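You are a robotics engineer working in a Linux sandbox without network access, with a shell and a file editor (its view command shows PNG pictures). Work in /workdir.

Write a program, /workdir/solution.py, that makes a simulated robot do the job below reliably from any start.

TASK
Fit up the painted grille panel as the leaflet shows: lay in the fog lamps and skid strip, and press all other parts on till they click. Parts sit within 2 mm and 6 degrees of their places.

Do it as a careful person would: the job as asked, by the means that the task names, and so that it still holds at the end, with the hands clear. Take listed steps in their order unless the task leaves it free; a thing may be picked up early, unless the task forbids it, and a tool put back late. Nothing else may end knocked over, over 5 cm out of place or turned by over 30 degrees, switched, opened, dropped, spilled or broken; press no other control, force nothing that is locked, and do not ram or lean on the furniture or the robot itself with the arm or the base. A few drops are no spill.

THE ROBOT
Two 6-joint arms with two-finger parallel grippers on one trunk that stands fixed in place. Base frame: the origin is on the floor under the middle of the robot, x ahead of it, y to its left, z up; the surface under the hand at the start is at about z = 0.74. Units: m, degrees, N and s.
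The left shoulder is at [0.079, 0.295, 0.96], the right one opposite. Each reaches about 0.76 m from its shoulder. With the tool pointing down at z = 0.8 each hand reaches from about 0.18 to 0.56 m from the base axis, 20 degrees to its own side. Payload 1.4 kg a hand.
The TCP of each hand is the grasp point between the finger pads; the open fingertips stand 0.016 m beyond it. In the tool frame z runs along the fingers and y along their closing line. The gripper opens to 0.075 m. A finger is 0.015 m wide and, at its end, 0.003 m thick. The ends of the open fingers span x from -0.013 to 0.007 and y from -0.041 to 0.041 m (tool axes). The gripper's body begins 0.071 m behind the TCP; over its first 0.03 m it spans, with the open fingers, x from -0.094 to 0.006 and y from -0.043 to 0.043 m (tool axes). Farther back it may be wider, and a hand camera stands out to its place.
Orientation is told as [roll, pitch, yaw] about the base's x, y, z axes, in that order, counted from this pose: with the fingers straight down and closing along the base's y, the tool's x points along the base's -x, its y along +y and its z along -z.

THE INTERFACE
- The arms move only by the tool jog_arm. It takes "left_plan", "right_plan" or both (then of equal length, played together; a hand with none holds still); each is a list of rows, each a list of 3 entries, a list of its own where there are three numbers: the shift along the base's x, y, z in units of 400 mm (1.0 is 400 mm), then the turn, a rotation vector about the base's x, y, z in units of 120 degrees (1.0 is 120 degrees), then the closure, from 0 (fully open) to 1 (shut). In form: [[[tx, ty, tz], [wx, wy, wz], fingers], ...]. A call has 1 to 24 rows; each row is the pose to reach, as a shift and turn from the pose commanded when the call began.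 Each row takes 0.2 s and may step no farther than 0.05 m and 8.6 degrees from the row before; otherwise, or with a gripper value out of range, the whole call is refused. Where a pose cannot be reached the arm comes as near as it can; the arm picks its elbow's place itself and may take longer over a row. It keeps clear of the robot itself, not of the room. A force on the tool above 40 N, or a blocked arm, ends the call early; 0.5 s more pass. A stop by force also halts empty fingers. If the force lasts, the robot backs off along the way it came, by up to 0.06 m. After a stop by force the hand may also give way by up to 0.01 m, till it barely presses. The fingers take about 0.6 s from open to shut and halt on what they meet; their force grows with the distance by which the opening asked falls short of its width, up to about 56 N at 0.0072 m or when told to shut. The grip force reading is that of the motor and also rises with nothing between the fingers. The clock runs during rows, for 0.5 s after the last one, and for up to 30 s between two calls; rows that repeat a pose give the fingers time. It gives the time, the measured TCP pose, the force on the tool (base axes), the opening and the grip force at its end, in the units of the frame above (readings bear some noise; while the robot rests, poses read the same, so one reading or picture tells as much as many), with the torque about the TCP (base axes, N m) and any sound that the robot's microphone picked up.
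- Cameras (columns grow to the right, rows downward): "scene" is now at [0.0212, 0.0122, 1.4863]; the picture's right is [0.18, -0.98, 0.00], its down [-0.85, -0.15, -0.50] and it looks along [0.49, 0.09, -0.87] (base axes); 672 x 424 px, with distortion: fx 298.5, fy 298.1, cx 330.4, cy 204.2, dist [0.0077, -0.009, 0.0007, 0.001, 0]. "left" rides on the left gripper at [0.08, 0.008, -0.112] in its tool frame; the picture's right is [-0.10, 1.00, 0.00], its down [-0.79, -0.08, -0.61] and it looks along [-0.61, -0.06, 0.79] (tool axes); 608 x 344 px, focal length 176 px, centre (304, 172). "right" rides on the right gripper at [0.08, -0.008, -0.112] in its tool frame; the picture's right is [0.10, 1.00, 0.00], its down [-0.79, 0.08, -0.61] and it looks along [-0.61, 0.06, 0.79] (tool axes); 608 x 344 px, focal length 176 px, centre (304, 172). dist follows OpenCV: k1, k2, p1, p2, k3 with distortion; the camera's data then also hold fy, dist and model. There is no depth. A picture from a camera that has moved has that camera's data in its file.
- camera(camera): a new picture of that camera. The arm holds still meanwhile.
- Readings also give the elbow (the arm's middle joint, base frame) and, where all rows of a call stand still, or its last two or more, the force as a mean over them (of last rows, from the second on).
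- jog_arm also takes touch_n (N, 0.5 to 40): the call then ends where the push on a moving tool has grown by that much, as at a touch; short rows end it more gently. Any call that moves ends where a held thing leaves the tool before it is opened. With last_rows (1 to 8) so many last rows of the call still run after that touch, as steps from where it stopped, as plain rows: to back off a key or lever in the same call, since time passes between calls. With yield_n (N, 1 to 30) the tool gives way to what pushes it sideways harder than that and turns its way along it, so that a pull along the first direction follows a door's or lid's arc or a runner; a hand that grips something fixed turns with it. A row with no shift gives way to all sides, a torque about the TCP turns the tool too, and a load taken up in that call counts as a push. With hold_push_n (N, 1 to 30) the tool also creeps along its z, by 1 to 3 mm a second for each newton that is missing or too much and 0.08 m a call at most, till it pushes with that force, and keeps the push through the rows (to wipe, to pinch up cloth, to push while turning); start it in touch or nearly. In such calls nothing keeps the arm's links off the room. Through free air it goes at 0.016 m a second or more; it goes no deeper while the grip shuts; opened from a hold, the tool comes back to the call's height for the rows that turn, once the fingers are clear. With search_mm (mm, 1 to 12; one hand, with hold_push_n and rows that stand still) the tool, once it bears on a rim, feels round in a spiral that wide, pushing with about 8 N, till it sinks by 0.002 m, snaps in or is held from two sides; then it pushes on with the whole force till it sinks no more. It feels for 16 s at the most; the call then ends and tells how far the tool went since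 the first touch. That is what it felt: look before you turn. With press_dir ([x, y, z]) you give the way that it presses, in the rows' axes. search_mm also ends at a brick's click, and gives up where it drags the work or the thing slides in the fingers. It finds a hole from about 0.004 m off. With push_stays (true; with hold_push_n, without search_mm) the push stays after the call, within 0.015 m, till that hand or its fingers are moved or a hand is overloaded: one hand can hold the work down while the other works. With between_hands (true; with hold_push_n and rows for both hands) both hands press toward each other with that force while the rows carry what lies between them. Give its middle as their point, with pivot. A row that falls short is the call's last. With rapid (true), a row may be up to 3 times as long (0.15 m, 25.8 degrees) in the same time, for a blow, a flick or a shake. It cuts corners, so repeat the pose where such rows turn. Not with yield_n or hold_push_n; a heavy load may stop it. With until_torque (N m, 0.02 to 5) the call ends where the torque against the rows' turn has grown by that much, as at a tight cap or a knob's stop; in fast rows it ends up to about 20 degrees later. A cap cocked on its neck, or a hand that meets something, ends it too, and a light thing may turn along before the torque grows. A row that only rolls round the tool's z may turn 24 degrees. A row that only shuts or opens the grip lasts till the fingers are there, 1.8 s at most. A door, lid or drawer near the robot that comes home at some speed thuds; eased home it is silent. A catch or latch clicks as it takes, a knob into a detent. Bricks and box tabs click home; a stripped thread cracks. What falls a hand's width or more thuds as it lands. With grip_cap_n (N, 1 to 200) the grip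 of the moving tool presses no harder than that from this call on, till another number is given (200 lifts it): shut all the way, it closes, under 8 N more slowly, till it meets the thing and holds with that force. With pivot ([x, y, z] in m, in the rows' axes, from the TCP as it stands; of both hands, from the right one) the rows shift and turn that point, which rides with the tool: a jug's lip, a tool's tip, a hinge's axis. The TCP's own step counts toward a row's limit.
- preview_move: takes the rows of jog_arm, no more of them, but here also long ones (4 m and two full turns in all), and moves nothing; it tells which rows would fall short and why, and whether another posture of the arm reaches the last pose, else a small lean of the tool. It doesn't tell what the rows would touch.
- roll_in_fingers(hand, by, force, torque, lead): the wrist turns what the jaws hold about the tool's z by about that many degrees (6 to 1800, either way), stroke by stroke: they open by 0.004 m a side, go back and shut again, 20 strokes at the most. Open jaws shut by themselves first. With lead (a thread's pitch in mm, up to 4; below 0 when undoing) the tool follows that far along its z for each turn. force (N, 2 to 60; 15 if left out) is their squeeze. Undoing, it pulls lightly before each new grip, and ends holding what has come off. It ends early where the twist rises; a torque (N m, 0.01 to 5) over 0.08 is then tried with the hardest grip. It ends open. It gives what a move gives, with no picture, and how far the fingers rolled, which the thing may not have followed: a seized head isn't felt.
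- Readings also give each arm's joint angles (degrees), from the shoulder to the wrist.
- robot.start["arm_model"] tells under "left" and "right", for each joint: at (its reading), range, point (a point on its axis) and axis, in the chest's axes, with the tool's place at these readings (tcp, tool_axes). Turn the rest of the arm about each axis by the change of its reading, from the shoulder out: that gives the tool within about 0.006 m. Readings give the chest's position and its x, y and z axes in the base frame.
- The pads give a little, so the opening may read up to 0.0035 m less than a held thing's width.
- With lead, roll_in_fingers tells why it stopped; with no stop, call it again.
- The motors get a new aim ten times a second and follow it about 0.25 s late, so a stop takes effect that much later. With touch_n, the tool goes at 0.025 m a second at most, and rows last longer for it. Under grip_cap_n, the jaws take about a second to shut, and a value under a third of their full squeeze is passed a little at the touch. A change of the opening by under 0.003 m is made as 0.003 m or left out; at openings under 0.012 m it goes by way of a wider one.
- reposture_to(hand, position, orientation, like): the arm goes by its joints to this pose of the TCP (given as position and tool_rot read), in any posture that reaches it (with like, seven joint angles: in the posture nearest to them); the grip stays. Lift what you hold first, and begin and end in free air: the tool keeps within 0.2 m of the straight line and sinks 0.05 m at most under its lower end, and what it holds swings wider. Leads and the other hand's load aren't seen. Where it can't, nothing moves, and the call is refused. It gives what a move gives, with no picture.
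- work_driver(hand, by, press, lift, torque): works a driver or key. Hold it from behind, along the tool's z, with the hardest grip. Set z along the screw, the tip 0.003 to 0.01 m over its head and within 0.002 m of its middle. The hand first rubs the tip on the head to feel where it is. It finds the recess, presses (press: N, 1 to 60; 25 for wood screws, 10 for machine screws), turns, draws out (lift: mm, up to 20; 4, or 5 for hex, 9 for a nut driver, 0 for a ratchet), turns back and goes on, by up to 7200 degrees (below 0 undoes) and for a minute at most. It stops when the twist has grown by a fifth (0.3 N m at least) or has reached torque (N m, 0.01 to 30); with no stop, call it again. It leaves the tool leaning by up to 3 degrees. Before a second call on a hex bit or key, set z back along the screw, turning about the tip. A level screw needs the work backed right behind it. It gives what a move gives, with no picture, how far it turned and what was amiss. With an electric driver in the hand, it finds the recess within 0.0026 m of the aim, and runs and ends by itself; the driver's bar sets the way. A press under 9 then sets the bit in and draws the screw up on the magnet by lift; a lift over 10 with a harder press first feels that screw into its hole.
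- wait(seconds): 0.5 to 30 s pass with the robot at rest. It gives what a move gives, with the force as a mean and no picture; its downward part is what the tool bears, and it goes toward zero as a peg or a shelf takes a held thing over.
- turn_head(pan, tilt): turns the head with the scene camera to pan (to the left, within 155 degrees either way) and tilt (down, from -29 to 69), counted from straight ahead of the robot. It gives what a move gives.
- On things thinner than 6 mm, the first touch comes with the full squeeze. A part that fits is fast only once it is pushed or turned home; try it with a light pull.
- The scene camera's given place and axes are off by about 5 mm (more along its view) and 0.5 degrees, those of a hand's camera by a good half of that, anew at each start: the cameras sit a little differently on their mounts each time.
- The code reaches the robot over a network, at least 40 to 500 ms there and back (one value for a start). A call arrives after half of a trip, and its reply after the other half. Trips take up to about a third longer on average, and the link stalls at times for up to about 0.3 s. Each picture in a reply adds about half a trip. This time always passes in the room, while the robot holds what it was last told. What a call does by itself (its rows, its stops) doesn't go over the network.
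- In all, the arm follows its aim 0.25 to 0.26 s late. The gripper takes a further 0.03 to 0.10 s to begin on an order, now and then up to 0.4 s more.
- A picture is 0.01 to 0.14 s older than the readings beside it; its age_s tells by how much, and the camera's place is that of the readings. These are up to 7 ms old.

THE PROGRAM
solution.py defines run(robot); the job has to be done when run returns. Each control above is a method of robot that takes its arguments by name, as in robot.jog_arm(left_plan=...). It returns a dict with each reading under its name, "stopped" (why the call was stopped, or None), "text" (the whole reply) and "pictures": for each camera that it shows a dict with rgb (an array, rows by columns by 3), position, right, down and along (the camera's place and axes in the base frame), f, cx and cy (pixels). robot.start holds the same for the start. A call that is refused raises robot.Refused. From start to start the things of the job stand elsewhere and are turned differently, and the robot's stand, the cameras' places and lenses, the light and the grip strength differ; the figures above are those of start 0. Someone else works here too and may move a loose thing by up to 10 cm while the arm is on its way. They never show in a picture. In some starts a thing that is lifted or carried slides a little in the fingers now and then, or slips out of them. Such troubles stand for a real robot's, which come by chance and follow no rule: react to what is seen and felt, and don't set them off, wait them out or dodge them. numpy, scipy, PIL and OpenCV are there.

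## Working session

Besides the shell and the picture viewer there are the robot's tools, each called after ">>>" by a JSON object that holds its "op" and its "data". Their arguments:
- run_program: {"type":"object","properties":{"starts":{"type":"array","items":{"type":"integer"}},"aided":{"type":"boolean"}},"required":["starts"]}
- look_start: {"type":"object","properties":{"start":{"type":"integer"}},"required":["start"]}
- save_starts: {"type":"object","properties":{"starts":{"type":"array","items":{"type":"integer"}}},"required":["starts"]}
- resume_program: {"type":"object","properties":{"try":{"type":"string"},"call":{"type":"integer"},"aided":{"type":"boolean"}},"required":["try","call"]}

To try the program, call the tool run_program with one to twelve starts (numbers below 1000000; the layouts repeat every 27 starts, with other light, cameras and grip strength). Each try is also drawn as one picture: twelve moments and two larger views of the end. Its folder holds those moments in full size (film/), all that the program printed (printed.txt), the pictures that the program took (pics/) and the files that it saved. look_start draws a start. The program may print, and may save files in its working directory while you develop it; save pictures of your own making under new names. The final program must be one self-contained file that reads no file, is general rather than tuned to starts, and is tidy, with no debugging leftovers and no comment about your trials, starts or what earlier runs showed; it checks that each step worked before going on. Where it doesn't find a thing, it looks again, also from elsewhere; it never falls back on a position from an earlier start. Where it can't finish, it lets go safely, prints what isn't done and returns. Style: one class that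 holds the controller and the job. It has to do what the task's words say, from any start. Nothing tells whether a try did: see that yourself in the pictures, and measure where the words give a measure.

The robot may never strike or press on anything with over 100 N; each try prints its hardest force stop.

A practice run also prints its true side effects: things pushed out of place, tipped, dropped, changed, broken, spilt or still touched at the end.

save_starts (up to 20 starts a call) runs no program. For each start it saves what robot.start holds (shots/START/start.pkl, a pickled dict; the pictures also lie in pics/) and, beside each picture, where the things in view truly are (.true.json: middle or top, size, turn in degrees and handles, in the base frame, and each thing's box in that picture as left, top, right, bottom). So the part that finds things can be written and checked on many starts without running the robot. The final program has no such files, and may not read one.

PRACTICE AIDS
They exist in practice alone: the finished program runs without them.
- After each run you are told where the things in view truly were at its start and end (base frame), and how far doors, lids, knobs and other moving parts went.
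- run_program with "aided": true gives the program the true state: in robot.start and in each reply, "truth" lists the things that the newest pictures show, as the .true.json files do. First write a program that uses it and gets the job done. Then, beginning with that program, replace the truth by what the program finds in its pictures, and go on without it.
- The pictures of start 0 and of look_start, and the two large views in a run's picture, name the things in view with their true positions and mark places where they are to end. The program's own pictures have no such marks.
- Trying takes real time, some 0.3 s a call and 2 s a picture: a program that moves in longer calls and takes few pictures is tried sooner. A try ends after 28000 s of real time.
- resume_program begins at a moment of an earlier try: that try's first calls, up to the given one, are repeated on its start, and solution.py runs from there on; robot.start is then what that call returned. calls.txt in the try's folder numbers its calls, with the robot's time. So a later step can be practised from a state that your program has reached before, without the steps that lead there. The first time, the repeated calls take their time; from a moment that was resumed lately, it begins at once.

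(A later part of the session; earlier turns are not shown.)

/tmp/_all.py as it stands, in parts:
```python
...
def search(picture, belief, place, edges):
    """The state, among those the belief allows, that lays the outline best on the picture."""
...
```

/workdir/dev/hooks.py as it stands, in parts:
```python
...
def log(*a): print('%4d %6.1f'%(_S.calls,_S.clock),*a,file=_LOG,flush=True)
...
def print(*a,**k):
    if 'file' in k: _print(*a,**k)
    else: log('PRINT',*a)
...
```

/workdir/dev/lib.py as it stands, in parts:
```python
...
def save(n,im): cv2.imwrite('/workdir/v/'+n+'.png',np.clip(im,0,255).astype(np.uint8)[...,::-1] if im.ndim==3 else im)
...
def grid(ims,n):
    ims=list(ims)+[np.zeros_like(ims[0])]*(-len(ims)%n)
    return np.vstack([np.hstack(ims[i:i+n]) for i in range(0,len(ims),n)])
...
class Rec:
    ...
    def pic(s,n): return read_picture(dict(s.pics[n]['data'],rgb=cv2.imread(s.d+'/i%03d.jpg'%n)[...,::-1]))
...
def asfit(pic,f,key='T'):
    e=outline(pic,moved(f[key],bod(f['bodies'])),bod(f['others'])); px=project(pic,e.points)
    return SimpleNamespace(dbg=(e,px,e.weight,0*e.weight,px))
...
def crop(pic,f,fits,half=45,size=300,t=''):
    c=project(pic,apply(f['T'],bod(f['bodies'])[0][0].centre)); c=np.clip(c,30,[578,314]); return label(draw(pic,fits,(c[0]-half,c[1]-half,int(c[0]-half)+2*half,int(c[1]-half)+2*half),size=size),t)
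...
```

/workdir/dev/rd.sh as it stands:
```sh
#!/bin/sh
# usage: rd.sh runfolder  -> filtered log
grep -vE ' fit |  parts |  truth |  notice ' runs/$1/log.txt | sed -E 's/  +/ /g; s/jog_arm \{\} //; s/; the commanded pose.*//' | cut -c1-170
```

```bash
cd /workdir && dev/rd.sh 014_start1 | awk '/PLAN sens/{f=1} f' | head -75 | cut -c1-150
```

```text
 322 619.7 PLAN sens right cost 0 at [ 282. -288.] [ 0 0 -115] -> [ 0 0 -21] w22 seat
 324 624.6 inspected #91 True true-ref [-0.7 -4.2 -0.5] yaw 147 tilt 0
 334 638.7 picked #94 gap 20.5 grip [ 0.7 -0.1 0.1 -0.3 -1.5 -0. ] true-ref [ 0.1 -4. -0.7] yaw 147 tilt 0
 336 643.6 #95 at [ 0.7 -0.4 28.7 0.1 0.1 -0.2] grip [ 1.7 -0.1 0.1 -0.3 -1.5 -0. ] Fz 0 true-ref [-0.1 -3.4 28.5] yaw -117 tilt 1
 338 645.7 #96 at [-1.8 -0.4 17.2 0. 0.1 -0.1] grip [ 4.4 -0.1 0.2 -0.3 -1.6 -0. ] Fz 0 true-ref [ 0.9 -3.4 16.5] yaw -117 tilt 1
 340 648.7 #97 at [ 2. 1.3 11.9 0.3 -0.1 0.3] grip [ 4.4 -0.1 0.2 -0.3 -1.6 -0. ] Fz 6 true-ref [ 4.9 -3.4 11.5] yaw -116 tilt 1
 342 651.5 #98 at [-0.6 -0.6 12.1 -0.2 0.3 -0. ] grip [ 4.4 -0.1 0.2 -0.3 -1.6 -0. ] Fz 7 true-ref [ 1.9 -4.4 11.5] yaw -117 tilt 1
 344 654.4 #99 at [ 0.2 -0.4 11.9 -0.2 0.2 0. ] grip [ 4.3 -0.2 0.2 -0.3 -1.6 -0. ] Fz 7 true-ref [ 2.9 -4.4 11.5] yaw -117 tilt 1
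 346 657.3 #100 at [ 1.1 0.8 12. 0.1 0. -0.1] grip [ 4.3 -0.2 0.2 -0.3 -1.6 -0. ] Fz 6 true-ref [ 3.9 -3.4 11.5] yaw -117 tilt 0
 348 660.1 #101 at [-0. 0.2 11.9 0.1 0.1 -0.1] grip [ 4.2 -0.2 0.2 -0.3 -1.6 -0. ] Fz 7 true-ref [ 2.9 -3.4 11.5] yaw -117 tilt 0
 350 663.0 #102 at [ 0.4 0.2 11.9 0.2 0.1 0. ] grip [ 4.1 -0.2 0.2 -0.3 -1.6 -0. ] Fz 6 true-ref [ 2.9 -4.4 11.5] yaw -117 tilt 0
 356 674.2 press () False
 358 677.1 #103 at [ 2.1 0.8 6. -0. -0. 0.1] grip [ 1.8 0.2 0.1 -0.3 -1.5 0. ] Fz 4 true-ref [ 4.9 -4.4 13.5] yaw -118 tilt 37
 364 687.5 press () False
 366 690.3 #104 at [-0.2 -0.8 1.1 0. 0.2 0.2] grip [ 0.7 -0.1 0.1 -0.3 -1.5 -0. ] Fz 0 true-ref [ 2.9 -5.4 12.5] yaw -114 tilt 66
 372 700.7 press () False
 374 703.5 #105 at [ 1.2 -0.4 -1.3 0.1 0.1 -0.2] grip [-0.4 -0.2 0. -0.3 -1.4 -0. ] Fz -0 true-ref [ 3.9 -4.4 12.5] yaw -113 tilt 78
 380 713.7 press () False
 382 716.6 #106 at [-4.1 -0.6 -0.2 -0.2 0.1 -0.3] grip [ 0.7 -0.1 0.1 -0.3 -1.5 -0. ] Fz 1 true-ref [-0.1 -3.4 13.5] yaw -113 tilt 78
 388 726.9 press () False
 390 729.6 #107 at [ 2.4 -1.2 -0.5 -0. 0.1 -0. ] grip [-0.4 -0.2 0. -0.2 -1.4 -0. ] Fz 0 true-ref [ 3.9 -5.4 12.5] yaw -113 tilt 78
 396 740.0 press () False
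 398 742.7 #108 at [ 0.8 -0. -1.4 -0.1 0.1 -0.1] grip [-0.3 -0.2 0. -0.3 -1.4 -0. ] Fz -0 true-ref [ 2.9 -4.4 12.5] yaw -113 tilt 78
 404 753.2 press () False
 406 756.1 #109 at [-2.4 -0.9 -0.5 -0.1 0.1 0.1] grip [ 0.7 -0.1 0.1 -0.3 -1.5 -0. ] Fz 0 true-ref [ 0.9 -4.4 13.5] yaw -113 tilt 78
 412 766.5 press () False
 414 769.5 #110 at [ 2.1 0.3 -1.1 -0.1 0.3 0.2] grip [-0.3 -0.2 0. -0.3 -1.4 -0. ] Fz -1 true-ref [ 4.9 -4.4 12.5] yaw -112 tilt 78
 420 779.9 press () False
 422 782.6 #111 at [-3. -0.2 -1.7 -0. 0.2 -0.2] grip [ 0.7 -0.1 0.1 -0.3 -1.5 -0. ] Fz 0 true-ref [ 0.9 -3.4 11.5] yaw -113 tilt 78
 428 792.9 press () False
 430 795.6 #112 at [ 0.9 -0.6 -0.9 -0.1 0.3 0. ] grip [-0.4 -0.1 0. -0.2 -1.4 -0. ] Fz 0 true-ref [ 2.9 -4.4 12.5] yaw -113 tilt 78
 436 805.8 press () False
 438 808.5 #113 at [ 0.6 -1.2 -0.7 -0.2 0.3 -0.1] grip [-0.4 -0.2 0. -0.3 -1.4 -0. ] Fz -0 true-ref [ 2.9 -5.4 12.5] yaw -113 tilt 78
 444 818.8 press () False
 446 821.5 #114 at [-2.3 1.3 -1.5 -0.1 -0. 0.3] grip [ 0.7 -0.1 0.1 -0.3 -1.5 -0. ] Fz 0 true-ref [ 1.9 -2.4 11.5] yaw -112 tilt 78
 452 831.7 press () False
 454 834.5 #115 at [ 2.5 -1. -0.8 -0.2 0.3 0. ] grip [-0.4 -0.1 0. -0.2 -1.4 -0. ] Fz -0 true-ref [ 4.9 -5.4 12.5] yaw -113 tilt 78
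 460 844.9 press () False
 462 847.8 #116 at [-1.9 -0.4 -1.3 -0. -0.1 0. ] grip [ 0.7 -0.1 0.1 -0.3 -1.5 -0. ] Fz 0 true-ref [ 1.9 -4.4 12.5] yaw -113 tilt 78
 468 858.1 press () False
 470 860.8 #117 at [ 1. -0.6 -0.5 -0.1 0.2 -0.1] grip [-0.4 -0.2 0. -0.3 -1.4 -0. ] Fz 0 true-ref [ 2.9 -4.4 12.5] yaw -113 tilt 78
 476 871.3 press () False
 478 874.2 #118 at [ 0.8 0.2 -0.8 -0.3 0.2 -0.2] grip [-0.4 -0.1 0. -0.2 -1.4 -0. ] Fz 0 true-ref [ 3.9 -4.4 12.5] yaw -113 tilt 78
 484 884.6 press () False
 486 887.4 #119 at [-2.6 1.5 -0.4 -0.2 0.2 0.1] grip [ 0.7 -0.1 0.1 -0.3 -1.5 -0. ] Fz -0 true-ref [ 1.9 -2.4 13.5] yaw -112 tilt 78
 492 897.7 press () False
 494 900.4 #120 at [ 2.2 -1. -1.3 -0.1 0.2 0.1] grip [-0.4 -0.1 0. -0.3 -1.4 -0. ] Fz 1 true-ref [ 3.9 -5.4 12.5] yaw -112 tilt 78
 500 911.0 press () False
 500 911.0 PRINT Trying again: the parking sensor doesn't go in.
 503 917.7 #121 at [-105.5 -84.1 -2. -1.3 -1.4 -96.9] grip [ 0.7 -0.1 0.1 -0.3 -1.5 -0. ] Fz 2 true-ref [ -41.1 -126.4 -22.5] yaw 28 tilt 0
 514 937.8 SURVEY #122 {'rivet': -1} block 1
 514 937.8 PLAN sens right cost 0 at [ 276. -291.] [ 0 0 -103] -> [ 0 0 144] w22 seat
 516 945.7 inspected #123 True true-ref [ -2.8 -11.8 -0.5] yaw 150 tilt 77
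 520 952.0 F [0.2, 0.0, 0.5] w 0.0385 stopped in row 6 (right hand): the force on the tool passed its limit at 40 N (the readings are from after the s
 520 952.0 PRINT Trying again: the right arm was held up: stopped in row 6 (right hand): the force on the tool passed its limit at 40 N (the readings 
 525 962.9 SURVEY #125 {'s1': 1, 'rivet': -1} block 1
 525 962.9 PLAN sens right cost 0 at [ 366. -370.5] [ 0 0 -122] -> [ 0 0 144] w22 seat
 527 971.0 inspected #126 True true-ref [ 0.7 -3.2 -0.5] yaw 28 tilt 0
 537 985.1 picked #129 gap 20.5 grip [ 0.8 -0. -0.3 -0. -1.5 -0. ] true-ref [ 0.1 -3.1 -0.7] yaw 28 tilt 0
 540 995.4 #130 at [-2.9 -0.3 27.6 0.3 -0.7 -0.3] grip [ 4.5 -0.2 -0.1 -0. -1.7 -0. ] Fz 0 true-ref [-3.4 -2. 27.5] yaw -62 tilt 1
 542 997.5 #131 at [ 1.1 0.4 18.1 0.2 -0.3 0.3] grip [ 4.5 -0.2 -0.1 0. -1.6 -0. ] Fz -0 true-ref [-7.4 -1. 18.5] yaw -62 tilt 2
 544 1000.4 #132 at [ 0.6 -0. 11.8 0.3 0. -0.1] grip [ 4.5 -0.2 -0.1 -0. -1.6 -0. ] Fz 6 true-ref [-6.4 -1. 12.5] yaw -62 tilt 2
 546 1003.2 #133 at [ 0.6 1. 11.9 0.5 0.4 -0. ] grip [ 4.4 -0.1 -0.1 -0.1 -1.6 -0. ] Fz 8 true-ref [-7.4 -1. 12.5] yaw -62 tilt 2
 548 1006.1 #134 at [-0.3 -2.5 11.7 -0.1 -0.3 0.1] grip [ 4.1 0.1 -0.1 -0.1 -1.9 0. ] Fz 6 true-ref [-4.4 1. 11.5] yaw -62 tilt 1
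 550 1009.0 #135 at [-0.3 1.3 11.7 -0.1 0.2 -0. ] grip [ 4.4 -0.3 -0.1 0.1 -1.7 -0. ] Fz 6 true-ref [-7.4 -2. 11.5] yaw -62 tilt 1
 552 1011.9 #136 at [-0.9 0.1 11.5 0.2 -0.2 0. ] grip [ 4.3 -0.3 -0.1 0. -1.8 -0. ] Fz 7 true-ref [-5.4 -2. 11.5] yaw -62 tilt 0
 554 1014.8 #137 at [-0.6 0.6 11.6 0.2 0.7 -0. ] grip [ 3.8 -0.3 -0.1 0.1 -1.7 -0. ] Fz 8 true-ref [-6.4 -2. 11.5] yaw -62 tilt 1
 560 1027.6 press () False
 562 1030.3 #138 at [ 1.8 -0.2 4.2 -0. 0.3 -0.2] grip [-0. -0. -0.3 -0. -1.4 -0. ] Fz 1 true-ref [-5.4 -1. 11.5] yaw -52 tilt 6
 568 1042.9 press () False
 570 1045.6 #139 at [ 1.2 -0.4 1.6 0.1 -0.2 -0.1] grip [-1.6 0.2 -0.4 0. -1.4 0. ] Fz 1 true-ref [-4.4 -1. 11.5] yaw -52 tilt 23
 576 1058.5 press () False
 578 1061.2 #140 at [-3.6 0.2 0.5 0. -0.1 -0. ] grip [ 0.8 -0. -0.3 -0. -1.5 -0. ] Fz 0 true-ref [-3.4 -3. 10.5] yaw -52 tilt 24
 584 1074.2 press () False
 586 1076.9 #141 at [ 1.9 -0.3 1.8 -0.2 -0.1 -0.2] grip [-1.5 0.2 -0.4 0. -1.4 0. ] Fz 1 true-ref [-5.4 -1. 11.5] yaw -52 tilt 24
```

```bash
cd /workdir && cat dev/lib.py && cat dev/dettest.py | head -70
```

```text
"""dev: load the src pieces into one namespace, with a tap on trace()"""
import glob,pickle,json,time,sys,os
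_src=''.join(open(f).read() for f in sorted(glob.glob('/workdir/src/[a-y]_*.py')))
_src=_src.replace("    fit.share = fit.length /","    fit.dbg=(edges,targets,weight,misfit(state),project(picture, apply(place(state), edges.points)))\n    fit.share = fit.length /")
open('/tmp/_all.py','w').write(_src)
exec(compile(_src,'/tmp/_all.py','exec'))
np.set_printoptions(precision=2,suppress=True,linewidth=200)
def save(n,im): cv2.imwrite('/workdir/v/'+n+'.png',np.clip(im,0,255).astype(np.uint8)[...,::-1] if im.ndim==3 else im)
def toolread(r,h):
    T=shift(*r[h+'_position']); T[:3,:3]=Rotation.from_euler('xyz',r[h+'_tool_rot'],degrees=True).as_matrix(); return T@FINGERS_DOWN
def oldlog(st):
    D=f'/workdir/runs/006_start{st}'; L=pickle.load(open(D+'/log.pkl','rb'))
    for i,(t,r) in enumerate(L):
        if t.startswith('cam'): yield t,(lambda r=r:read_picture(list(pickle.load(open(D+'/'+r['pictures'],'rb')).values())[0])),L[i-1][1]
def start(st): return pickle.load(open(f'/workdir/shots/{st}/start.pkl','rb'))
def truth(st): return json.load(open(f'/workdir/shots/{st}/pics/000_scene.true.json'))['things']
def draw(pic,fits,box=None,z=2,size=None):
    if box is None: box=(0,0,pic.rgb.shape[1],pic.rgb.shape[0])
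    x0,y0,x1,y1=[int(v) for v in box]
    if size: z=size/(x1-x0)
    M=np.array([[z,0,(0.5-x0)*z-.5],[0,z,(0.5-y0)*z-.5]])
    im=cv2.warpAffine(pic.rgb,M,(int(round((x1-x0)*z)),int(round((y1-y0)*z))),flags=cv2.INTER_CUBIC).clip(0,255).astype(np.uint8)
    for f in fits:
        if not hasattr(f,'dbg'): continue
        e,t,w,r,px=f.dbg
        for p,ww,rr,w0 in zip(px,w,r,e.weight):
            q=M@[*p,1]; cv2.circle(im,(int(q[0]*16),int(q[1]*16)),12,(0,255,0) if abs(rr)<1 and ww>.3*w0 else (255,0,0),-1,cv2.LINE_AA,4)
    return im
def grid(ims,n):
    ims=list(ims)+[np.zeros_like(ims[0])]*(-len(ims)%n)
    return np.vstack([np.hstack(ims[i:i+n]) for i in range(0,len(ims),n)])
KINDS={k.name:k for k in LEAFLET}
def truth_parts(T):
    out=[]
    for t in T:
        k=KINDS.get(t['name'])
        if k: out.append(SimpleNamespace(kind=k,tilt=k.tilt,pose=lying(k,*t['centre'][:2],t['yaw']*DEG,k.tilt),seat=None))
    return out
def rpy(T): return Rotation.from_matrix((T@FINGERS_DOWN)[:3,:3]).as_euler('xyz',degrees=True).round().astype(int)
SHAPES={k.name:k.shape for k in LEAFLET+[BLOCK]}; SHAPES.update({'panel':PANEL,'palm':PALM,'f1':FINGERS[1],'f-1':FINGERS[-1]})
class Rec:
    def __init__(s,name):
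        s.d='/workdir/runs/'+name; s.R=pickle.load(open(s.d+'/rec.pkl','rb')); s.pics={r['n']:r for r in s.R if r['what']=='pic'}; s.fits=[r for r in s.R if r['what']=='fit']
    def pic(s,n): return read_picture(dict(s.pics[n]['data'],rgb=cv2.imread(s.d+'/i%03d.jpg'%n)[...,::-1]))
def bod(L): return [(SHAPES[n],p) for n,p in L if n in SHAPES]
def asfit(pic,f,key='T'):
    e=outline(pic,moved(f[key],bod(f['bodies'])),bod(f['others'])); px=project(pic,e.points)
    return SimpleNamespace(dbg=(e,px,e.weight,0*e.weight,px))
def label(im,t): im=np.ascontiguousarray(im); cv2.putText(im,str(t),(3,14),0,.45,(255,255,0),1,cv2.LINE_AA); return im
def crop(pic,f,fits,half=45,size=300,t=''):
    c=project(pic,apply(f['T'],bod(f['bodies'])[0][0].centre)); c=np.clip(c,30,[578,314]); return label(draw(pic,fits,(c[0]-half,c[1]-half,int(c[0]-half)+2*half,int(c[1]-half)+2*half),size=size),t)
def plot(series,w=300,h=200,t='',lim=None):
    im=np.full((h,w,3),255,np.uint8); A=np.vstack([np.column_stack(s) for s in series]); lo,hi=(A.min(0),A.max(0)) if lim is None else np.array(lim,float)
    for s,c in zip(series,[(200,0,0),(0,0,220),(0,150,0),(200,120,0),(0,0,0),(150,0,150)]*9):
        P=((np.column_stack(s)-lo)/(hi-lo+1e-9)*[w-20,-(h-36)]+[10,h-16]).astype(np.int32); cv2.polylines(im,[P],False,c,1,cv2.LINE_AA)
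        for p in P: cv2.circle(im,tuple(int(v) for v in p),2,c,-1)
    cv2.putText(im,'%s y %.2f..%.2f'%(t,lo[1],hi[1]),(3,12),0,.4,(0,0,0),1,cv2.LINE_AA); cv2.putText(im,'x %.2f..%.2f'%(lo[0],hi[0]),(3,h-3),0,.4,(0,0,0),1,cv2.LINE_AA); im[:,-1]=0; im[-1]=0; return im
exec(open('/workdir/dev/lib.py').read())
SHORT={k.name:n for k,n in zip(LEAFLET,['s4','s3','s2','s1','fog','ring','run','sens','tow','cam','radar','strip','rivet'])}
def show(p,parts,bodies=(),z=2,tall=None):
    im=cv2.resize(p.rgb,None,fx=z,fy=z,interpolation=cv2.INTER_CUBIC).clip(0,255).astype(np.uint8); Ti=inverse(p.pose)
    px=lambda P:(project(p,apply(Ti,P))+.5)*z-.5
    if tall is not None:
        for c in cv2.findContours(np.uint8(tall),cv2.RETR_EXTERNAL,cv2.CHAIN_APPROX_SIMPLE)[0]: cv2.polylines(im,[np.int32(px(MAP_POINTS[c[:,0,1],c[:,0,0]]))],True,(255,0,0),1)
    for s,T in bodies: cv2.polylines(im,[cv2.convexHull(np.int32(px(apply(T,s.corners))))],True,(0,0,255),1)
    for q in parts:
        for s in q.kind.shape.solids[:3]: cv2.polylines(im,[cv2.convexHull(np.int32(px(apply(q.pose,s))*16))],True,(0,255,0),1,cv2.LINE_AA,4)
        c=px(apply(q.pose,q.kind.shape.centre)); cv2.putText(im,'%s %.2f'%(SHORT[q.kind.name],q.quality),(int(c[0])+8,int(c[1])-12),0,.42,(160,0,160),1,cv2.LINE_AA)
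    return im
def compare(parts,T):
    out=[]; used=set()
    for t in T:
        k=KINDS.get(t['name'])
        if not k: continue
        d=[norm(apply(q.pose,q.kind.shape.centre)[:2]-t['centre'][:2]) for q in parts]+[9]
        i=int(np.argmin(d))
        if d[i]>.03: out.append('miss '+SHORT[k.name]+('' if 'box' in t else '*')); continue
        q=parts[i]; used.add(i); dy=(q.yaw/DEG-t['yaw']+(180 if k.tilt else 90))%(360 if k.tilt else 180)-(180 if k.tilt else 90)
        if q.kind is not k: out.append('WRONG %s as %s q%.2f w%.2f'%(SHORT[k.name],SHORT[q.kind.name],q.quality,q.whole))
        elif k.length and abs(dy)>(12 if k.length<.1 else 2): out.append('yaw %s %d'%(SHORT[k.name],dy))
        elif q.quality<.5: out.append('low %s %.2f'%(SHORT[k.name],q.quality))
    return out+['extra %s %.2f'%(SHORT[q.kind.name],q.quality) for i,q in enumerate(parts) if i not in used]
SHORT['label']='label'
def armbodies(r):
    out=[]
    for h in ('left','right'):
        T=toolread(r,h); out+=[(FINGERS[s],T@shift(y=s*.0375)) for s in (1,-1)]
        e=np.array(r[h+'_elbow']); w=apply(T,[-.044,0,-.24]); cube=np.array([(x,y,z) for x in(-1,1) for y in(-1,1) for z in(-1,1)])
        out+=[(make_shape([],[(prism(oblong(225,150,5),-290,-30),BLACK),(prism(oblong(90,130,-15),-50,25),BLACK)]),T),(make_shape([],[(np.vstack([e*1e3+60*cube,w*1e3+55*cube]),BLACK),(np.vstack([e*1e3+60*cube,SHOULDER[h][:3,3]*1e3+55*cube]),BLACK)]),shift())]
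    return out
def shot(st):
    r=start(st); p=read_picture(r['pictures']['scene']); P=find_panel(p)
    if P is None: return None
    A=armbodies(r); v=lay_out(p,[(PANEL,P)]+A,1.4); b=find_block(v); parts,tall=find_things(v)
    def vis(c):
        c=apply(inverse(p.pose),np.array(c)); return np.isinf(cast(moved(inverse(p.pose),A),unit(c))[0]).all() and in_frame(p,project(p,c)).all()
    T=[t for t in truth(st) if vis(apply(truth_parts([t])[0].pose,1.1*KINDS[t['name']].shape.corners))]
    listed=[t['name'] for t in truth(st)]
    res=compare([q for q in parts if vis(apply(q.pose,q.kind.shape.corners*.7))],T)
    return p,parts,b,tall,res
def resurvey(R,e):
    p=R.pic(e['n']); fitted=[(KINDS[n].shape,T) for n,T,f,_ in e['parts'] if f]
    if e['what']=='survey':
        P=find_panel(p); p.pose=e['panel']@inverse(P)@p.pose; v=lay_out(p,[(PANEL,e['panel']),(PLATFORM,shift())]+fitted,1.4)
    else:
        p.pose=e['pose']; v=lay_out(p,[(PANEL,e['panel']),(PLATFORM,shift()),(PALM,e['tool'])]+[(FINGERS[s],e['tool']@shift(y=s*e['gap']/2)) for s in FINGERS]+fitted,.3)
    return p,v
def events(R,what): return [e for e in R.R if e['what']==what]
```

```bash
cd /workdir && cat > dev/seefit.py <<'E'
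exec(open('/workdir/dev/lib.py').read())
# usage: seefit.py run:n[,n..] ... -> each part fit in those pictures
ims=[]; half=int(os.environ.get('H',36)); cols=int(os.environ.get('C',4)); size=int(os.environ.get('S',300))
for a in sys.argv[1:]:
    r,ns=a.split(':'); R=Rec(r)
    for n in map(int,ns.split(',')):
        p=R.pic(n); F=[f for f in R.fits if f['n']==n and f['name']!='panel']
        if os.environ.get('LAST'): F=F[-1:]
        for f in F: ims.append(crop(p,f,[asfit(p,f)],half,size,'%s #%d %.2f'%(r[9:],n,f['share'])))
save('a',grid(ims,cols))
E
rm -f v/*.png; OMP_NUM_THREADS=1 timeout 100 python3 dev/seefit.py 014_start1:95,96,130,132 014_start6:112,114
```

```text
(no output)
```

View /workdir/v/a.png

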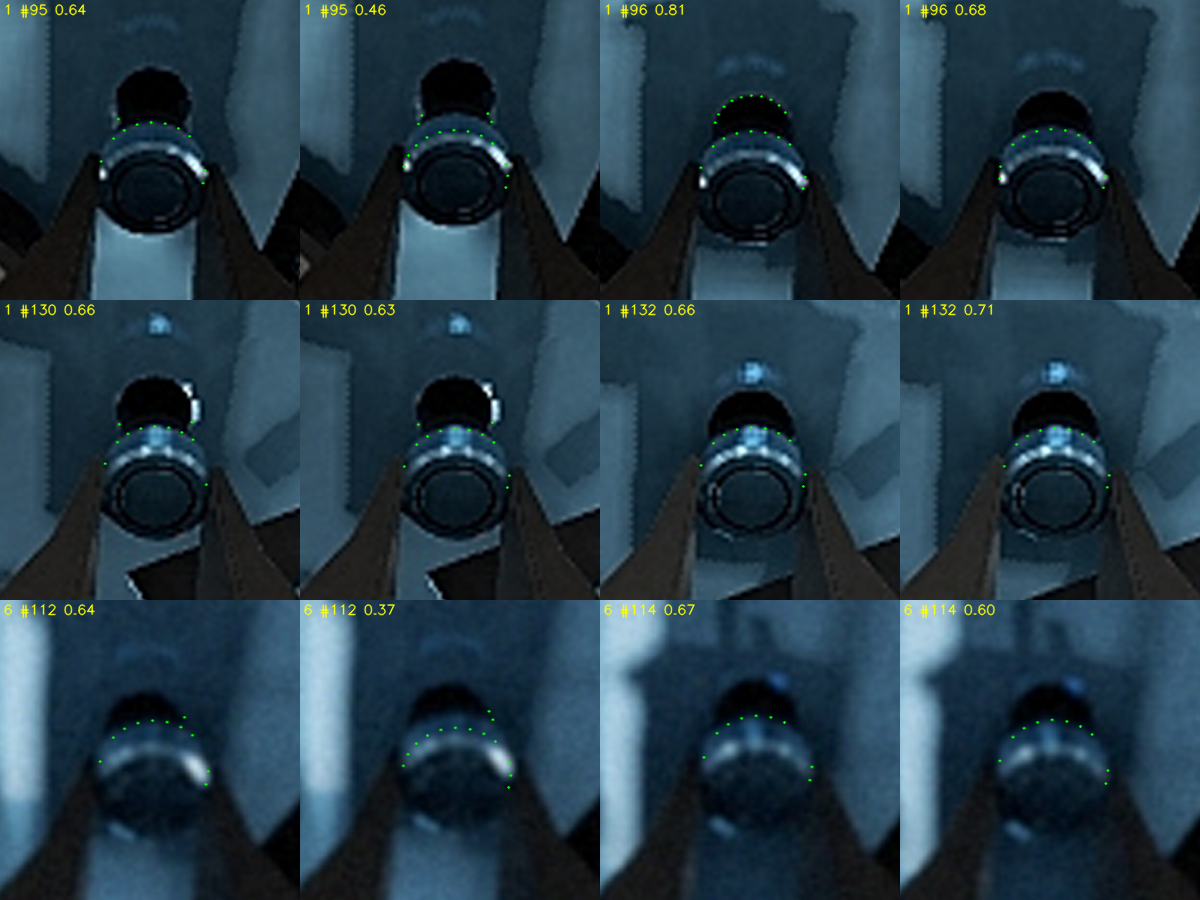

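```bash
cd /workdir && cat > dev/slides.py <<'E'
import sys,re,glob,collections
import numpy as np
np.set_printoptions(precision=1,suppress=True,linewidth=200)
A=lambda s:np.array(s.split(),float)
for f in sorted(glob.glob('runs/%s_start*/log.txt'%sys.argv[1])):
    st=f.split('start')[1].split('/')[0]; cur=None; L=[]
    for l in open(f):
        m=re.search(r'PLAN (\w+) (\w+) cost (\d+).*-> \[(.*?)\] w(\d+) (\w+)',l)
        if m: cur=dict(k=m[1],seat=m[6]=='seat',rpy=A(m[4]),at=[])
        m=re.search(r'picked #(\d+) gap (\S+) grip \[(.*?)\]',l)
        if m and cur: cur['g']=A(m[3]); L.append(cur)
        m=re.search(r'#(\d+) at \[(.*?)\] grip \[(.*?)\] Fz \S+ true-ref \[(.*?)\] yaw (\S+) tilt (\S+)',l)
        if m and cur: cur['at'].append((int(m[1]),A(m[2]),A(m[3]),A(m[4]),int(m[5]),int(m[6])))
    rows=[]
    for c in L:
        if not c['seat'] or len(c['at'])<2: continue
        y=np.radians(c['rpy'][2]); Rz=np.array([[np.cos(y),-np.sin(y),0],[np.sin(y),np.cos(y),0],[0,0,1]])
        e=np.mean([a[3]-Rz@a[1][:3] for a in c['at'][:2]],0)
        rows.append((c,e,Rz))
    if not rows: continue
    med=np.median([r[1] for r in rows],0); print('start',st,'n',len(rows),'offset',med)
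    for c,e,Rz in rows:
        a=c['at'][1]; dg=a[2]-c['g']; r=Rz.T@(e-med)
        if np.abs(r).max()>1.5 or np.abs(dg).max()>1.5 or a[5]>2: print('   ',c['k'],'#%d'%a[0],'err',r,'dgrip',dg,'tilt',a[5],c['rpy'])
E
python3 dev/slides.py 014
```

```text
start 1 n 13 offset [-2.1 -2.6  0.6]
    fog #54 err [-0.6  0.6 -1.6] dgrip [ 0.5  0.  -0.1  0.  -0.2  0.1] tilt 2 [  0. -32. -21.]
    ring #61 err [-0.9 -0.7  1.5] dgrip [-1.5 -0.2  0.8  0.1 -0.8  0. ] tilt 1 [   0.    0. -141.]
    run #75 err [-0.1  2.2  2.6] dgrip [ 0.  -0.2 -0.1 -0.2 -0.2  0.3] tilt 1 [ 0.  4. 84.]
    run #87 err [-0.2  1.8 -0. ] dgrip [ 0.1  0.1  0.   0.1  0.  -0.2] tilt 0 [  0.   0. -96.]
    sens #96 err [ 3.2  0.6 -1.1] dgrip [ 3.7  0.   0.1  0.  -0.1  0. ] tilt 1 [  0.   0. -21.]
    sens #131 err [ 4.2  1.  -0.5] dgrip [ 3.7 -0.2  0.2  0.  -0.1  0. ] tilt 2 [  0.   0. 144.]
    sens #165 err [2.  0.9 0.2] dgrip [0. 0. 0. 0. 0. 0.] tilt 82 [  0.   4. -51.]
start 10 n 8 offset [-0.6  3.1  0.6]
    s4 #29 err [-2.1 -0.3  0.7] dgrip [-0.5 -0.5  0.   0.1  0.7  0.5] tilt 1 [  0. -24.  86.]
    s2 #135 err [-2.1 -0.1  1.3] dgrip [0.  0.3 0.  0.  0.5 0.1] tilt 0 [  0. -16.  86.]
    fog #162 err [-1.6  0.4 -0.6] dgrip [0.1 0.  0.  0.  0.  0. ] tilt 1 [   0.    0. -124.]
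    fog #169 err [-3.1  0.3 -1.3] dgrip [ 0.4  0.1  0.   0.  -0.3 -0.3] tilt 3 [  0. -48. -49.]
    ring #184 err [ 9.5  1.1 -1.2] dgrip [-3.4  0.   1.2 -0.4  2.1  0.4] tilt 1 [  0. -48. -49.]
start 13 n 16 offset [-4.1  3.2  0.6]
    fog #48 err [-2.8  0.3  0.2] dgrip [-0.7  0.   0.   0.   0.   0. ] tilt 0 [ 0.  0. 42.]
    fog #55 err [-3.7  0.1 -1.8] dgrip [-0.7  0.  -0.1  0.  -0.2  0. ] tilt 2 [  0. -40. -48.]
    ring #62 err [-1.5  0.6  2.2] dgrip [-0.1 -0.1  0.   0.  -0.2  0. ] tilt 2 [ 0.  0. 42.]
    sens #98 err [1.  0.3 0.1] dgrip [ 3.3 -0.3  0.9 -0.2 -8.4 -0.1] tilt 10 [ 0.  0. 42.]
    sens #108 err [-2.6 -0.3 -0.1] dgrip [-0.2  0.1  0.  -0.1  0.1  0.1] tilt 1 [  0. -28.  42.]
    tow #115 err [ 2.2 -0.4  3.4] dgrip [0. 0. 0. 0. 0. 0.] tilt 0 [  0. -28.  42.]
    cam #124 err [-1.5  1.2 -2. ] dgrip [-0.4  0.  -0.1  0.   0.   0. ] tilt 1 [  0. -56.  -3.]
start 16 n 16 offset [-1.4  3.2  0.6]
    s2 #34 err [ 0.  -0.6  0.5] dgrip [ 0.8  0.1 -0.1  0.   0.1  0. ] tilt 3 [  0. -12.  85.]
    s1 #41 err [ 0.4 -0.3 -1.7] dgrip [ 1.5  0.2  0.1  0.   0.6 -0.1] tilt 0 [  0.  -4. -95.]
    fog #48 err [-1.5 -0.1 -0.5] dgrip [-0.4 -0.2 -0.1  0.1  0.   0.1] tilt 1 [ 0.  0. 85.]
    fog #55 err [-2.9  0.3 -2.3] dgrip [-0.2  0.  -0.1 -0.1 -0.2  0. ] tilt 3 [  0. -44. -80.]
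    ring #62 err [-1.2  0.6  2.5] dgrip [ 0.  -0.2 -0.2  0.  -0.6 -0.1] tilt 1 [ 0.  0. 85.]
    sens #97 err [ 0.9 -0.6  0.1] dgrip [ 3.5  0.4  1.6 -0.2 -4.2  0. ] tilt 2 [ 0.  0. 85.]
    cam #126 err [-4.9  0.1  0.7] dgrip [0. 0. 0. 0. 0. 0.] tilt 15 [  0. -56.  -5.]
    radar #134 err [-1.7  1.3  0.8] dgrip [ 1.7  0.1 -1.2  0.2 -8.3 -0.4] tilt 9 [  0. -12.  -5.]
start 18 n 1 offset [0.2 5.5 1.5]
start 2 n 18 offset [ 0.2 -1.4  0.4]
    s4 #19 err [-1.6  0.8 -0.4] dgrip [-0.8  0.6  0.  -0.1 -0.4 -0.1] tilt 0 [  0. -36. -85.]
    fog #56 err [-2.3 -0.9 -2.5] dgrip [ 0.3  0.1  0.   0.1 -0.5 -0.1] tilt 3 [  0. -44. -55.]
    ring #63 err [-0.4 -0.1  1.8] dgrip [-0.5 -0.4 -0.7  0.  -2.7 -0. ] tilt 1 [0. 0. 5.]
    ring #70 err [-2.2 -1.1 -0.4] dgrip [-0.1  0.   0.1  0.   0.2  0.1] tilt 0 [  0. -48. -55.]
    sens #102 err [1.5 0.3 2.2] dgrip [ 2.7 -0.3  2.7  0.1 -4.9 -0.1] tilt 6 [0. 0. 5.]
    sens #109 err [-2.  -1.2  0.5] dgrip [-0.5  0.  -0.1  0.   0.1 -0. ] tilt 1 [  0. -24.  50.]
    tow #116 err [-0.8 -0.1 -1. ] dgrip [  3.6  -0.2  -3.4  -0.1 -16.5   0.1] tilt 0 [0. 0. 5.]
    radar #146 err [-1.8  0.4 -0.1] dgrip [ 1.4  0.  -1.   0.  -8.2 -0.2] tilt 9 [  0. -16.   5.]
start 22 n 7 offset [ 0.9 -2.8  0.2]
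    s4 #19 err [-2.2  5.2  1.8] dgrip [ 0.  -0.2  0.   0.   0.3  0. ] tilt 21 [-21. -19.  99.]
    s3 #30 err [-0.2 -2.  -2.2] dgrip [ 0.  -0.3  0.   0.1  0.1 -0.3] tilt 8 [ 13.  23. -83.]
    s2 #113 err [-0.2  0.   0. ] dgrip [ 0.2  0.1  0.   0.1  0.1 -0.1] tilt 8 [  8.  16. -86.]
    s1 #132 err [0.3 2.  0.8] dgrip [ 0.1  0.2  0.  -0.1  0.1  0.3] tilt 0 [  0.  20. -88.]
    fog #161 err [-1.4  1.8  1. ] dgrip [-0.4  0.  -0.1  0.  -0.1  0. ] tilt 1 [   0.    8. -103.]
start 3 n 11 offset [0.5 0.5 0.8]
    s4 #19 err [-0.5 -2.4  0. ] dgrip [-0.3  0.2 -0.1 -0.1  0.6 -0.4] tilt 7 [  9. -32. -89.]
    s1 #43 err [-1.8  0.2  0.4] dgrip [ 0.  -0.4  0.   0.   0.5 -0.1] tilt 0 [  0. -24. -84.]
    fog #59 err [-1.7 -0.1 -2.2] dgrip [ 0.6 -0.1  0.   0.  -0.2  0.2] tilt 1 [  0. -48.  36.]
    ring #82 err [-3.   0.6  2.7] dgrip [-0.8 -0.1 -0.1  0.  -0.4 -0.1] tilt 0 [   0.    0. -114.]
    ring #94 err [-1.4 -0.3  2.1] dgrip [-0.2  0.1  0.1  0.   0.   0. ] tilt 2 [  0.   4. 126.]
    run #113 err [-0.4 -5.   0.2] dgrip [ 0.2  0.1  0.   0.  -0.1 -0.1] tilt 11 [ 12.   4. -84.]
    sens #185 err [-2.4 -0.1 -1.7] dgrip [-0.7  0.   0.   0.  -0.1 -0.1] tilt 1 [  0. -40.  36.]
start 5 n 13 offset [-2.   2.5  0.7]
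    s4 #19 err [ 0.8  5.1 -0. ] dgrip [ 0.1 -0.4  0.   0.2  0.5  0.9] tilt 16 [-18. -27.  99.]
    s3 #27 err [0.6 2.2 0.1] dgrip [ 0.  -0.8  0.1  0.2  0.   0.6] tilt 8 [-10. -36.  97.]
    s2 #37 err [ 0.7  1.1 -0.2] dgrip [ 1.2 -0.7  0.1  0.2  0.   0.6] tilt 4 [ -5. -32.  93.]
    s1 #45 err [0.2 1.5 0.7] dgrip [0.3 0.  0.  0.1 0.2 0.4] tilt 0 [  0. -32. -89.]
    fog #98 err [-2.1 -2.   0.7] dgrip [-0.1  0.  -0.1  0.   0.   0.1] tilt 0 [  0.   0. 121.]
    ring #105 err [-0.4 -0.6  2.1] dgrip [ 0.1  0.   0.  -0.1 -0.3 -0.1] tilt 2 [ 0.  4. 91.]
    run #126 err [1.1 3.7 1.2] dgrip [ 0.1  0.   0.   0.1  0.1 -0.4] tilt 12 [-12.   8.  89.]
    run #142 err [-0.8 -2.5 -1.1] dgrip [ 0.2  0.1  0.1 -0.1  0.1 -0.2] tilt 12 [ 12.   4. -88.]
    sens #154 err [ 3.3 -1.7 -0.4] dgrip [ 4.1 -0.3  0.2  0.  -0.1 -0. ] tilt 2 [  0.   0. 121.]
    sens #186 err [0.6 1.5 0. ] dgrip [ 3.5  0.2  0.9  0.  -6.6  0. ] tilt 8 [  0.   0. -74.]
start 6 n 16 offset [ 5.9 -2.4  0.7]
    s4 #19 err [ 3.3 -0.8  4.5] dgrip [ 4.  -0.2 -1.6 -0.4  4.9 -0.3] tilt 4 [  0. -36.  86.]
    fog #52 err [-2.2  0.9 -0.5] dgrip [-0.1  0.   0.   0.  -0.1 -0. ] tilt 1 [   0.    0. -124.]
    fog #65 err [-1.5 -0.1 -0.4] dgrip [0.3 0.  0.  0.  0.  0. ] tilt 0 [ 0.  0. -4.]
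    ring #72 err [-1.5  1.1  0.1] dgrip [-0.6 -0.3  0.  -0.1 -0.1  0. ] tilt 1 [   0.    0. -124.]
    ring #85 err [-1.9 -0.2  1.3] dgrip [-0.6  0.3  0.1 -0.1  0.1  0. ] tilt 1 [ 0.  0. -4.]
    run #92 err [ 0.6  0.6 -0.2] dgrip [ 0.  -0.1  0.   0.   0.  -0.1] tilt 4 [-4. 12. 85.]
    sens #112 err [0.6 0.1 0.1] dgrip [ 3.6 -0.2  0.8  0.  -6.7  0. ] tilt 2 [ 0.  0. -4.]
    sens #156 err [-0.8  0.4  0.6] dgrip [ 3.   0.5  2.6 -0.1 -6.5 -0. ] tilt 1 [   0.    0. -124.]
    cam #196 err [-3.9 -1.4 -1.7] dgrip [0. 0. 0. 0. 0. 0.] tilt 0 [  0. -52.  -4.]
    radar #207 err [-1.8 -0.2 -2.3] dgrip [  0.6   0.1  -3.5   0.2 -23.2  -0.7] tilt 8 [  0. -32.  -4.]
start 9 n 15 offset [2.1 1.7 1. ]
    s4 #23 err [-0.2  5.9  0.9] dgrip [-0.5 -0.3 -0.1  0.   0.   0.1] tilt 24 [-29. -32. 106.]
    s3 #33 err [-24.9   8.7  -0.9] dgrip [ 0.5 -0.5  0.   0.   0.2 -0.1] tilt 16 [-20. -34. 101.]
    s2 #43 err [-0.8  0.1  0.5] dgrip [ 0.   0.6  0.   0.2  0.  -0.7] tilt 8 [ 10.  36. -85.]
    s2 #53 err [ 1.1  2.4 -1.5] dgrip [-0.2 -0.2  0.   0.3 -0.8  1.2] tilt 8 [-10. -36.  95.]
    s1 #67 err [-0.1  1.3  0.7] dgrip [ 0.8 -0.7  0.   0.  -0.1  0.2] tilt 9 [-8. 16. 87.]
    fog #75 err [-1.4 -1.8  0.4] dgrip [-0.3  0.  -0.1  0.  -0.1  0. ] tilt 1 [  0.  16. 104.]
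    fog #87 err [-1.8  1.7 -0.6] dgrip [-0.2  0.   0.   0.   0.   0. ] tilt 1 [   0.   12. -106.]
    ring #94 err [-0.1 -1.9  0.1] dgrip [-0.3 -0.1  0.   0.1 -0.5  0.1] tilt 1 [  0.  16. 104.]
    run #123 err [0.4 5.3 0. ] dgrip [ 0.1 -0.1  0.1  0.   0.1  0.2] tilt 20 [-20.   4.  88.]
    run #137 err [-0.1 -3.4  0.8] dgrip [0.8 0.2 0.  0.  0.1 0. ] tilt 16 [ 16.   8. -88.]
    sens #145 err [-0.2  1.7 -1.1] dgrip [0. 0. 0. 0. 0. 0.] tilt 1 [  0.   8. -91.]
    sens #153 err [-0.3 -1.3 -2.2] dgrip [-0.8 -0.1  0.   0.   0.1  0. ] tilt 0 [  0. -44.  44.]
    tow #162 err [-2.5 -1.9 -0.8] dgrip [0. 0. 0. 0. 0. 0.] tilt 1 [  0. -36.  89.]
    cam #179 err [ 4.2  3.8 -2.1] dgrip [-0.4  0.   0.   0.1  0.  -0.3] tilt 2 [  0. -52.  -1.]
    radar #212 err [-2.2 -1.3  5.1] dgrip [-0.6  0.2  4.9 -0.3 -0.4  0.5] tilt 90 [  0. -20.  -1.]
```

```bash
cd /workdir && for s in 2 13 16 6 5 9; do echo "== $s"; dev/rd.sh 014_start$s | grep -A4 -E 'PLAN (radar|sens|cam)' | grep -E 'PLAN|picked|at \[.*grip' | sed -E 's/^ *[0-9]+ [0-9.]+ //; s/ Fz.*true-ref/ tr/; s/grip \[[^]]*\]//' | awk '/PLAN/{printf "\n%s",$0;next}{printf " | %s %s",$1=="picked"?$2:$1,$NF}END{print ""}' | cut -c1-150; done
```

```text
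== 2

PLAN sens right cost 0 at [ 462. -262.5] [ 0 0 -97] -> [0 0 5] w22 seat | #100 0 | #101 2 | #102 6
PLAN sens right cost 6 at [ 538.5 -561. ] [ 0 -24 -45] -> [ 0 -24 50] w22 seat | #107 0 | #108 1 | #109 1
PLAN cam right cost 19 at [ 375.2 -237.7] [ 0 34 -57] -> [ 0 -56 5] w26 seat | #135 90 | #136 0 | #137 1
PLAN radar right cost 2 at [ 355.5 -538.5] [ 0 -16 0] -> [ 0 -16 5] w46 seat | #144 0 | #145 1 | #146 9
PLAN radar right cost 2 at [ 351. -534.] [ 0 -16 -85] -> [ 0 -16 95] w24 seat | #176 0 | #177 1 | #178 1
== 13

PLAN sens right cost 0 at [ 369. -241.5] [ 0 0 -100] -> [ 0 0 42] w22 seat | #96 0 | #97 2 | #98 10
PLAN sens right cost 9 at [ 556.5 -516. ] [ 0 -28 -62] -> [ 0 -28 42] w22 seat | #106 0 | #107 1 | #108 1
PLAN cam right cost 19 at [ 500.8 -282.3] [ 0 34 -102] -> [ 0 -56 -3] w26 seat | #122 90 | #123 1 | #124 1
PLAN radar right cost 5 at [ 610.5 -280.5] [ 0 -24 29] -> [ 0 -24 87] w24 seat | #130 0 | #131 1 | #132 1
== 16

PLAN sens right cost 0 at [ 375. -372.] [ 0 0 -117] -> [ 0 0 85] w22 seat | #95 0 | #96 2 | #97 2
PLAN sens right cost 9 at [ 606. -142.5] [ 0 -32 -8] -> [ 0 -32 85] w22 seat | #105 0 | #106 1 | #107 1
PLAN cam right cost 43 at [ 442.7 -302.7] [ 0 0 -50] -> [ 0 0 -84] w27 STOP [ 241.7 -595.5] | #119 90
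PLAN cam right cost 19 at [ 312.3 -557.9] [ 0 34 13] -> [ 0 -56 -5] w26 seat | #124 74 | #125 15 | #126 15
PLAN radar right cost 1 at [ 550.5 -424.5] [ 0 -12 -32] -> [ 0 -12 -5] w46 seat | #132 0 | #133 1 | #134 9
== 6

PLAN sens right cost 0 at [ 315. -472.5] [ 0 0 -134] -> [ 0 0 -4] w22 seat | #110 0 | #111 1 | #112 2
PLAN sens right cost 0 at [ 304.5 -484.5] [ 0 0 -144] -> [ 0 0 131] w22 seat | #142 0 | #143 2 | #144 1
PLAN sens right cost 71 at [ 732. -285.] [ 0 -48 25] -> [ 0 -48 74] w22 STOP [276.1 124.3] | #149 0 | #150 0
PLAN sens left cost 0 at [278.7 128.7] [ 0 0 74] -> [ 0 0 -124] w22 seat | #154 0 | #155 2 | #156 1
PLAN cam right cost 102 at [ 620.4 -189.6] [ 0 -18 17] -> [ 0 -18 65] w26 STOP [324.4 27.9]
PLAN cam right cost 136 at [ 620.3 -190.8] [ 0 -21 -6] -> [ 0 -21 -20] w25 STOP [ 277.8 -593.4]
PLAN cam right cost 171 at [ 620.4 -191.1] [ 0 -18 17] -> [ 0 -18 -58] w26 STOP [ 335.5 -279.5]
PLAN cam right cost 211 at [ 620.2 -190.5] [ -2 13 118] -> [-2 13 8] w29 STOP [ 274.5 -134.6]
PLAN cam right cost 193 at [ 620.5 -191.4] [ 0 -18 16] -> [ 0 -18 -57] w26 STOP [333.5 -69.2] | #189 90 | #190 89
PLAN cam right cost 18 at [332.5 -69.4] [ 0 38 123] -> [ 0 -52 -4] w26 seat | #194 90 | #195 0 | #196 0
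PLAN radar right cost 14 at [ 658.5 -201. ] [ 0 -32 3] -> [ 0 -32 -4] w46 seat | #205 0 | #206 1 | #207 8
== 5

PLAN sens right cost 0 at [ 334.5 -223.5] [ 0 0 -91] -> [ 0 0 121] w22 seat | #152 0 | #153 2 | #154 2
PLAN sens right cost 0 at [ 330. -234.] [ 0 0 -83] -> [ 0 0 -74] w22 seat | #184 0 | #185 2 | #186 8
== 9

PLAN sens right cost 1 at [ 508.5 -276. ] [ 0 8 -102] -> [ 0 8 -91] w22 seat | #143 0 | #144 1 | #145 1
PLAN sens right cost 21 at [ 559.5 -312. ] [ 0 -44 -33] -> [ 0 -44 44] w22 seat | #151 0 | #152 0 | #153 0
PLAN cam right cost 43 at [ 507.5 -525.5] [ 0 0 -135] -> [ 0 0 -74] w27 STOP [385.9 -81. ] | #172 90 | #173 90
PLAN cam left cost 18 at [385.7 -80.9] [ 0 38 -164] -> [ 0 -52 -1] w26 seat | #177 90 | #178 1 | #179 2
PLAN radar right cost 275 at [ 756. -226.5] [-22 -51 59] -> [-22 -51 88] w48 STOP [364.5 185. ]
PLAN radar right cost 375 at [ 777. -217.5] [-43 -42 79] -> [-43 -42 122] w26 STOP [377.6 156.2]
PLAN radar right cost 420 at [ 777. -217.5] [-43 -42 75] -> [-43 -42 94] w25 STOP [420.8 139.6]
PLAN radar right cost 524 at [ 781.5 -222. ] [-48 -39 70] -> [-48 -39 57] w27 STOP [407.7 119.3]
PLAN radar right cost 475 at [ 783. -222.] [ 45 20 -104] -> [ 45 20 -45] w30 STOP [375.7 191.5] | #197 45 | #198 46
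PLAN radar left cost 2 at [375.6 191.5] [ 0 12 -76] -> [ 0 12 89] w24 seat
PLAN radar left cost 3 at [388.5 202.5] [ 0 16 109] -> [ 0 16 89] w24 seat
PLAN radar left cost 4 at [385.5 202.5] [ 0 -20 17] -> [ 0 -20 -1] w46 seat | #210 90 | #211 90 | #212 90
```

```bash
cd /workdir && rm -f v/*.png; LAST=1 H=42 OMP_NUM_THREADS=1 timeout 100 python3 dev/seefit.py 014_start2:143,144,145,146 014_start13:95,96,97,98 014_start16:123,124,125,126
```

```text
(no output)
```

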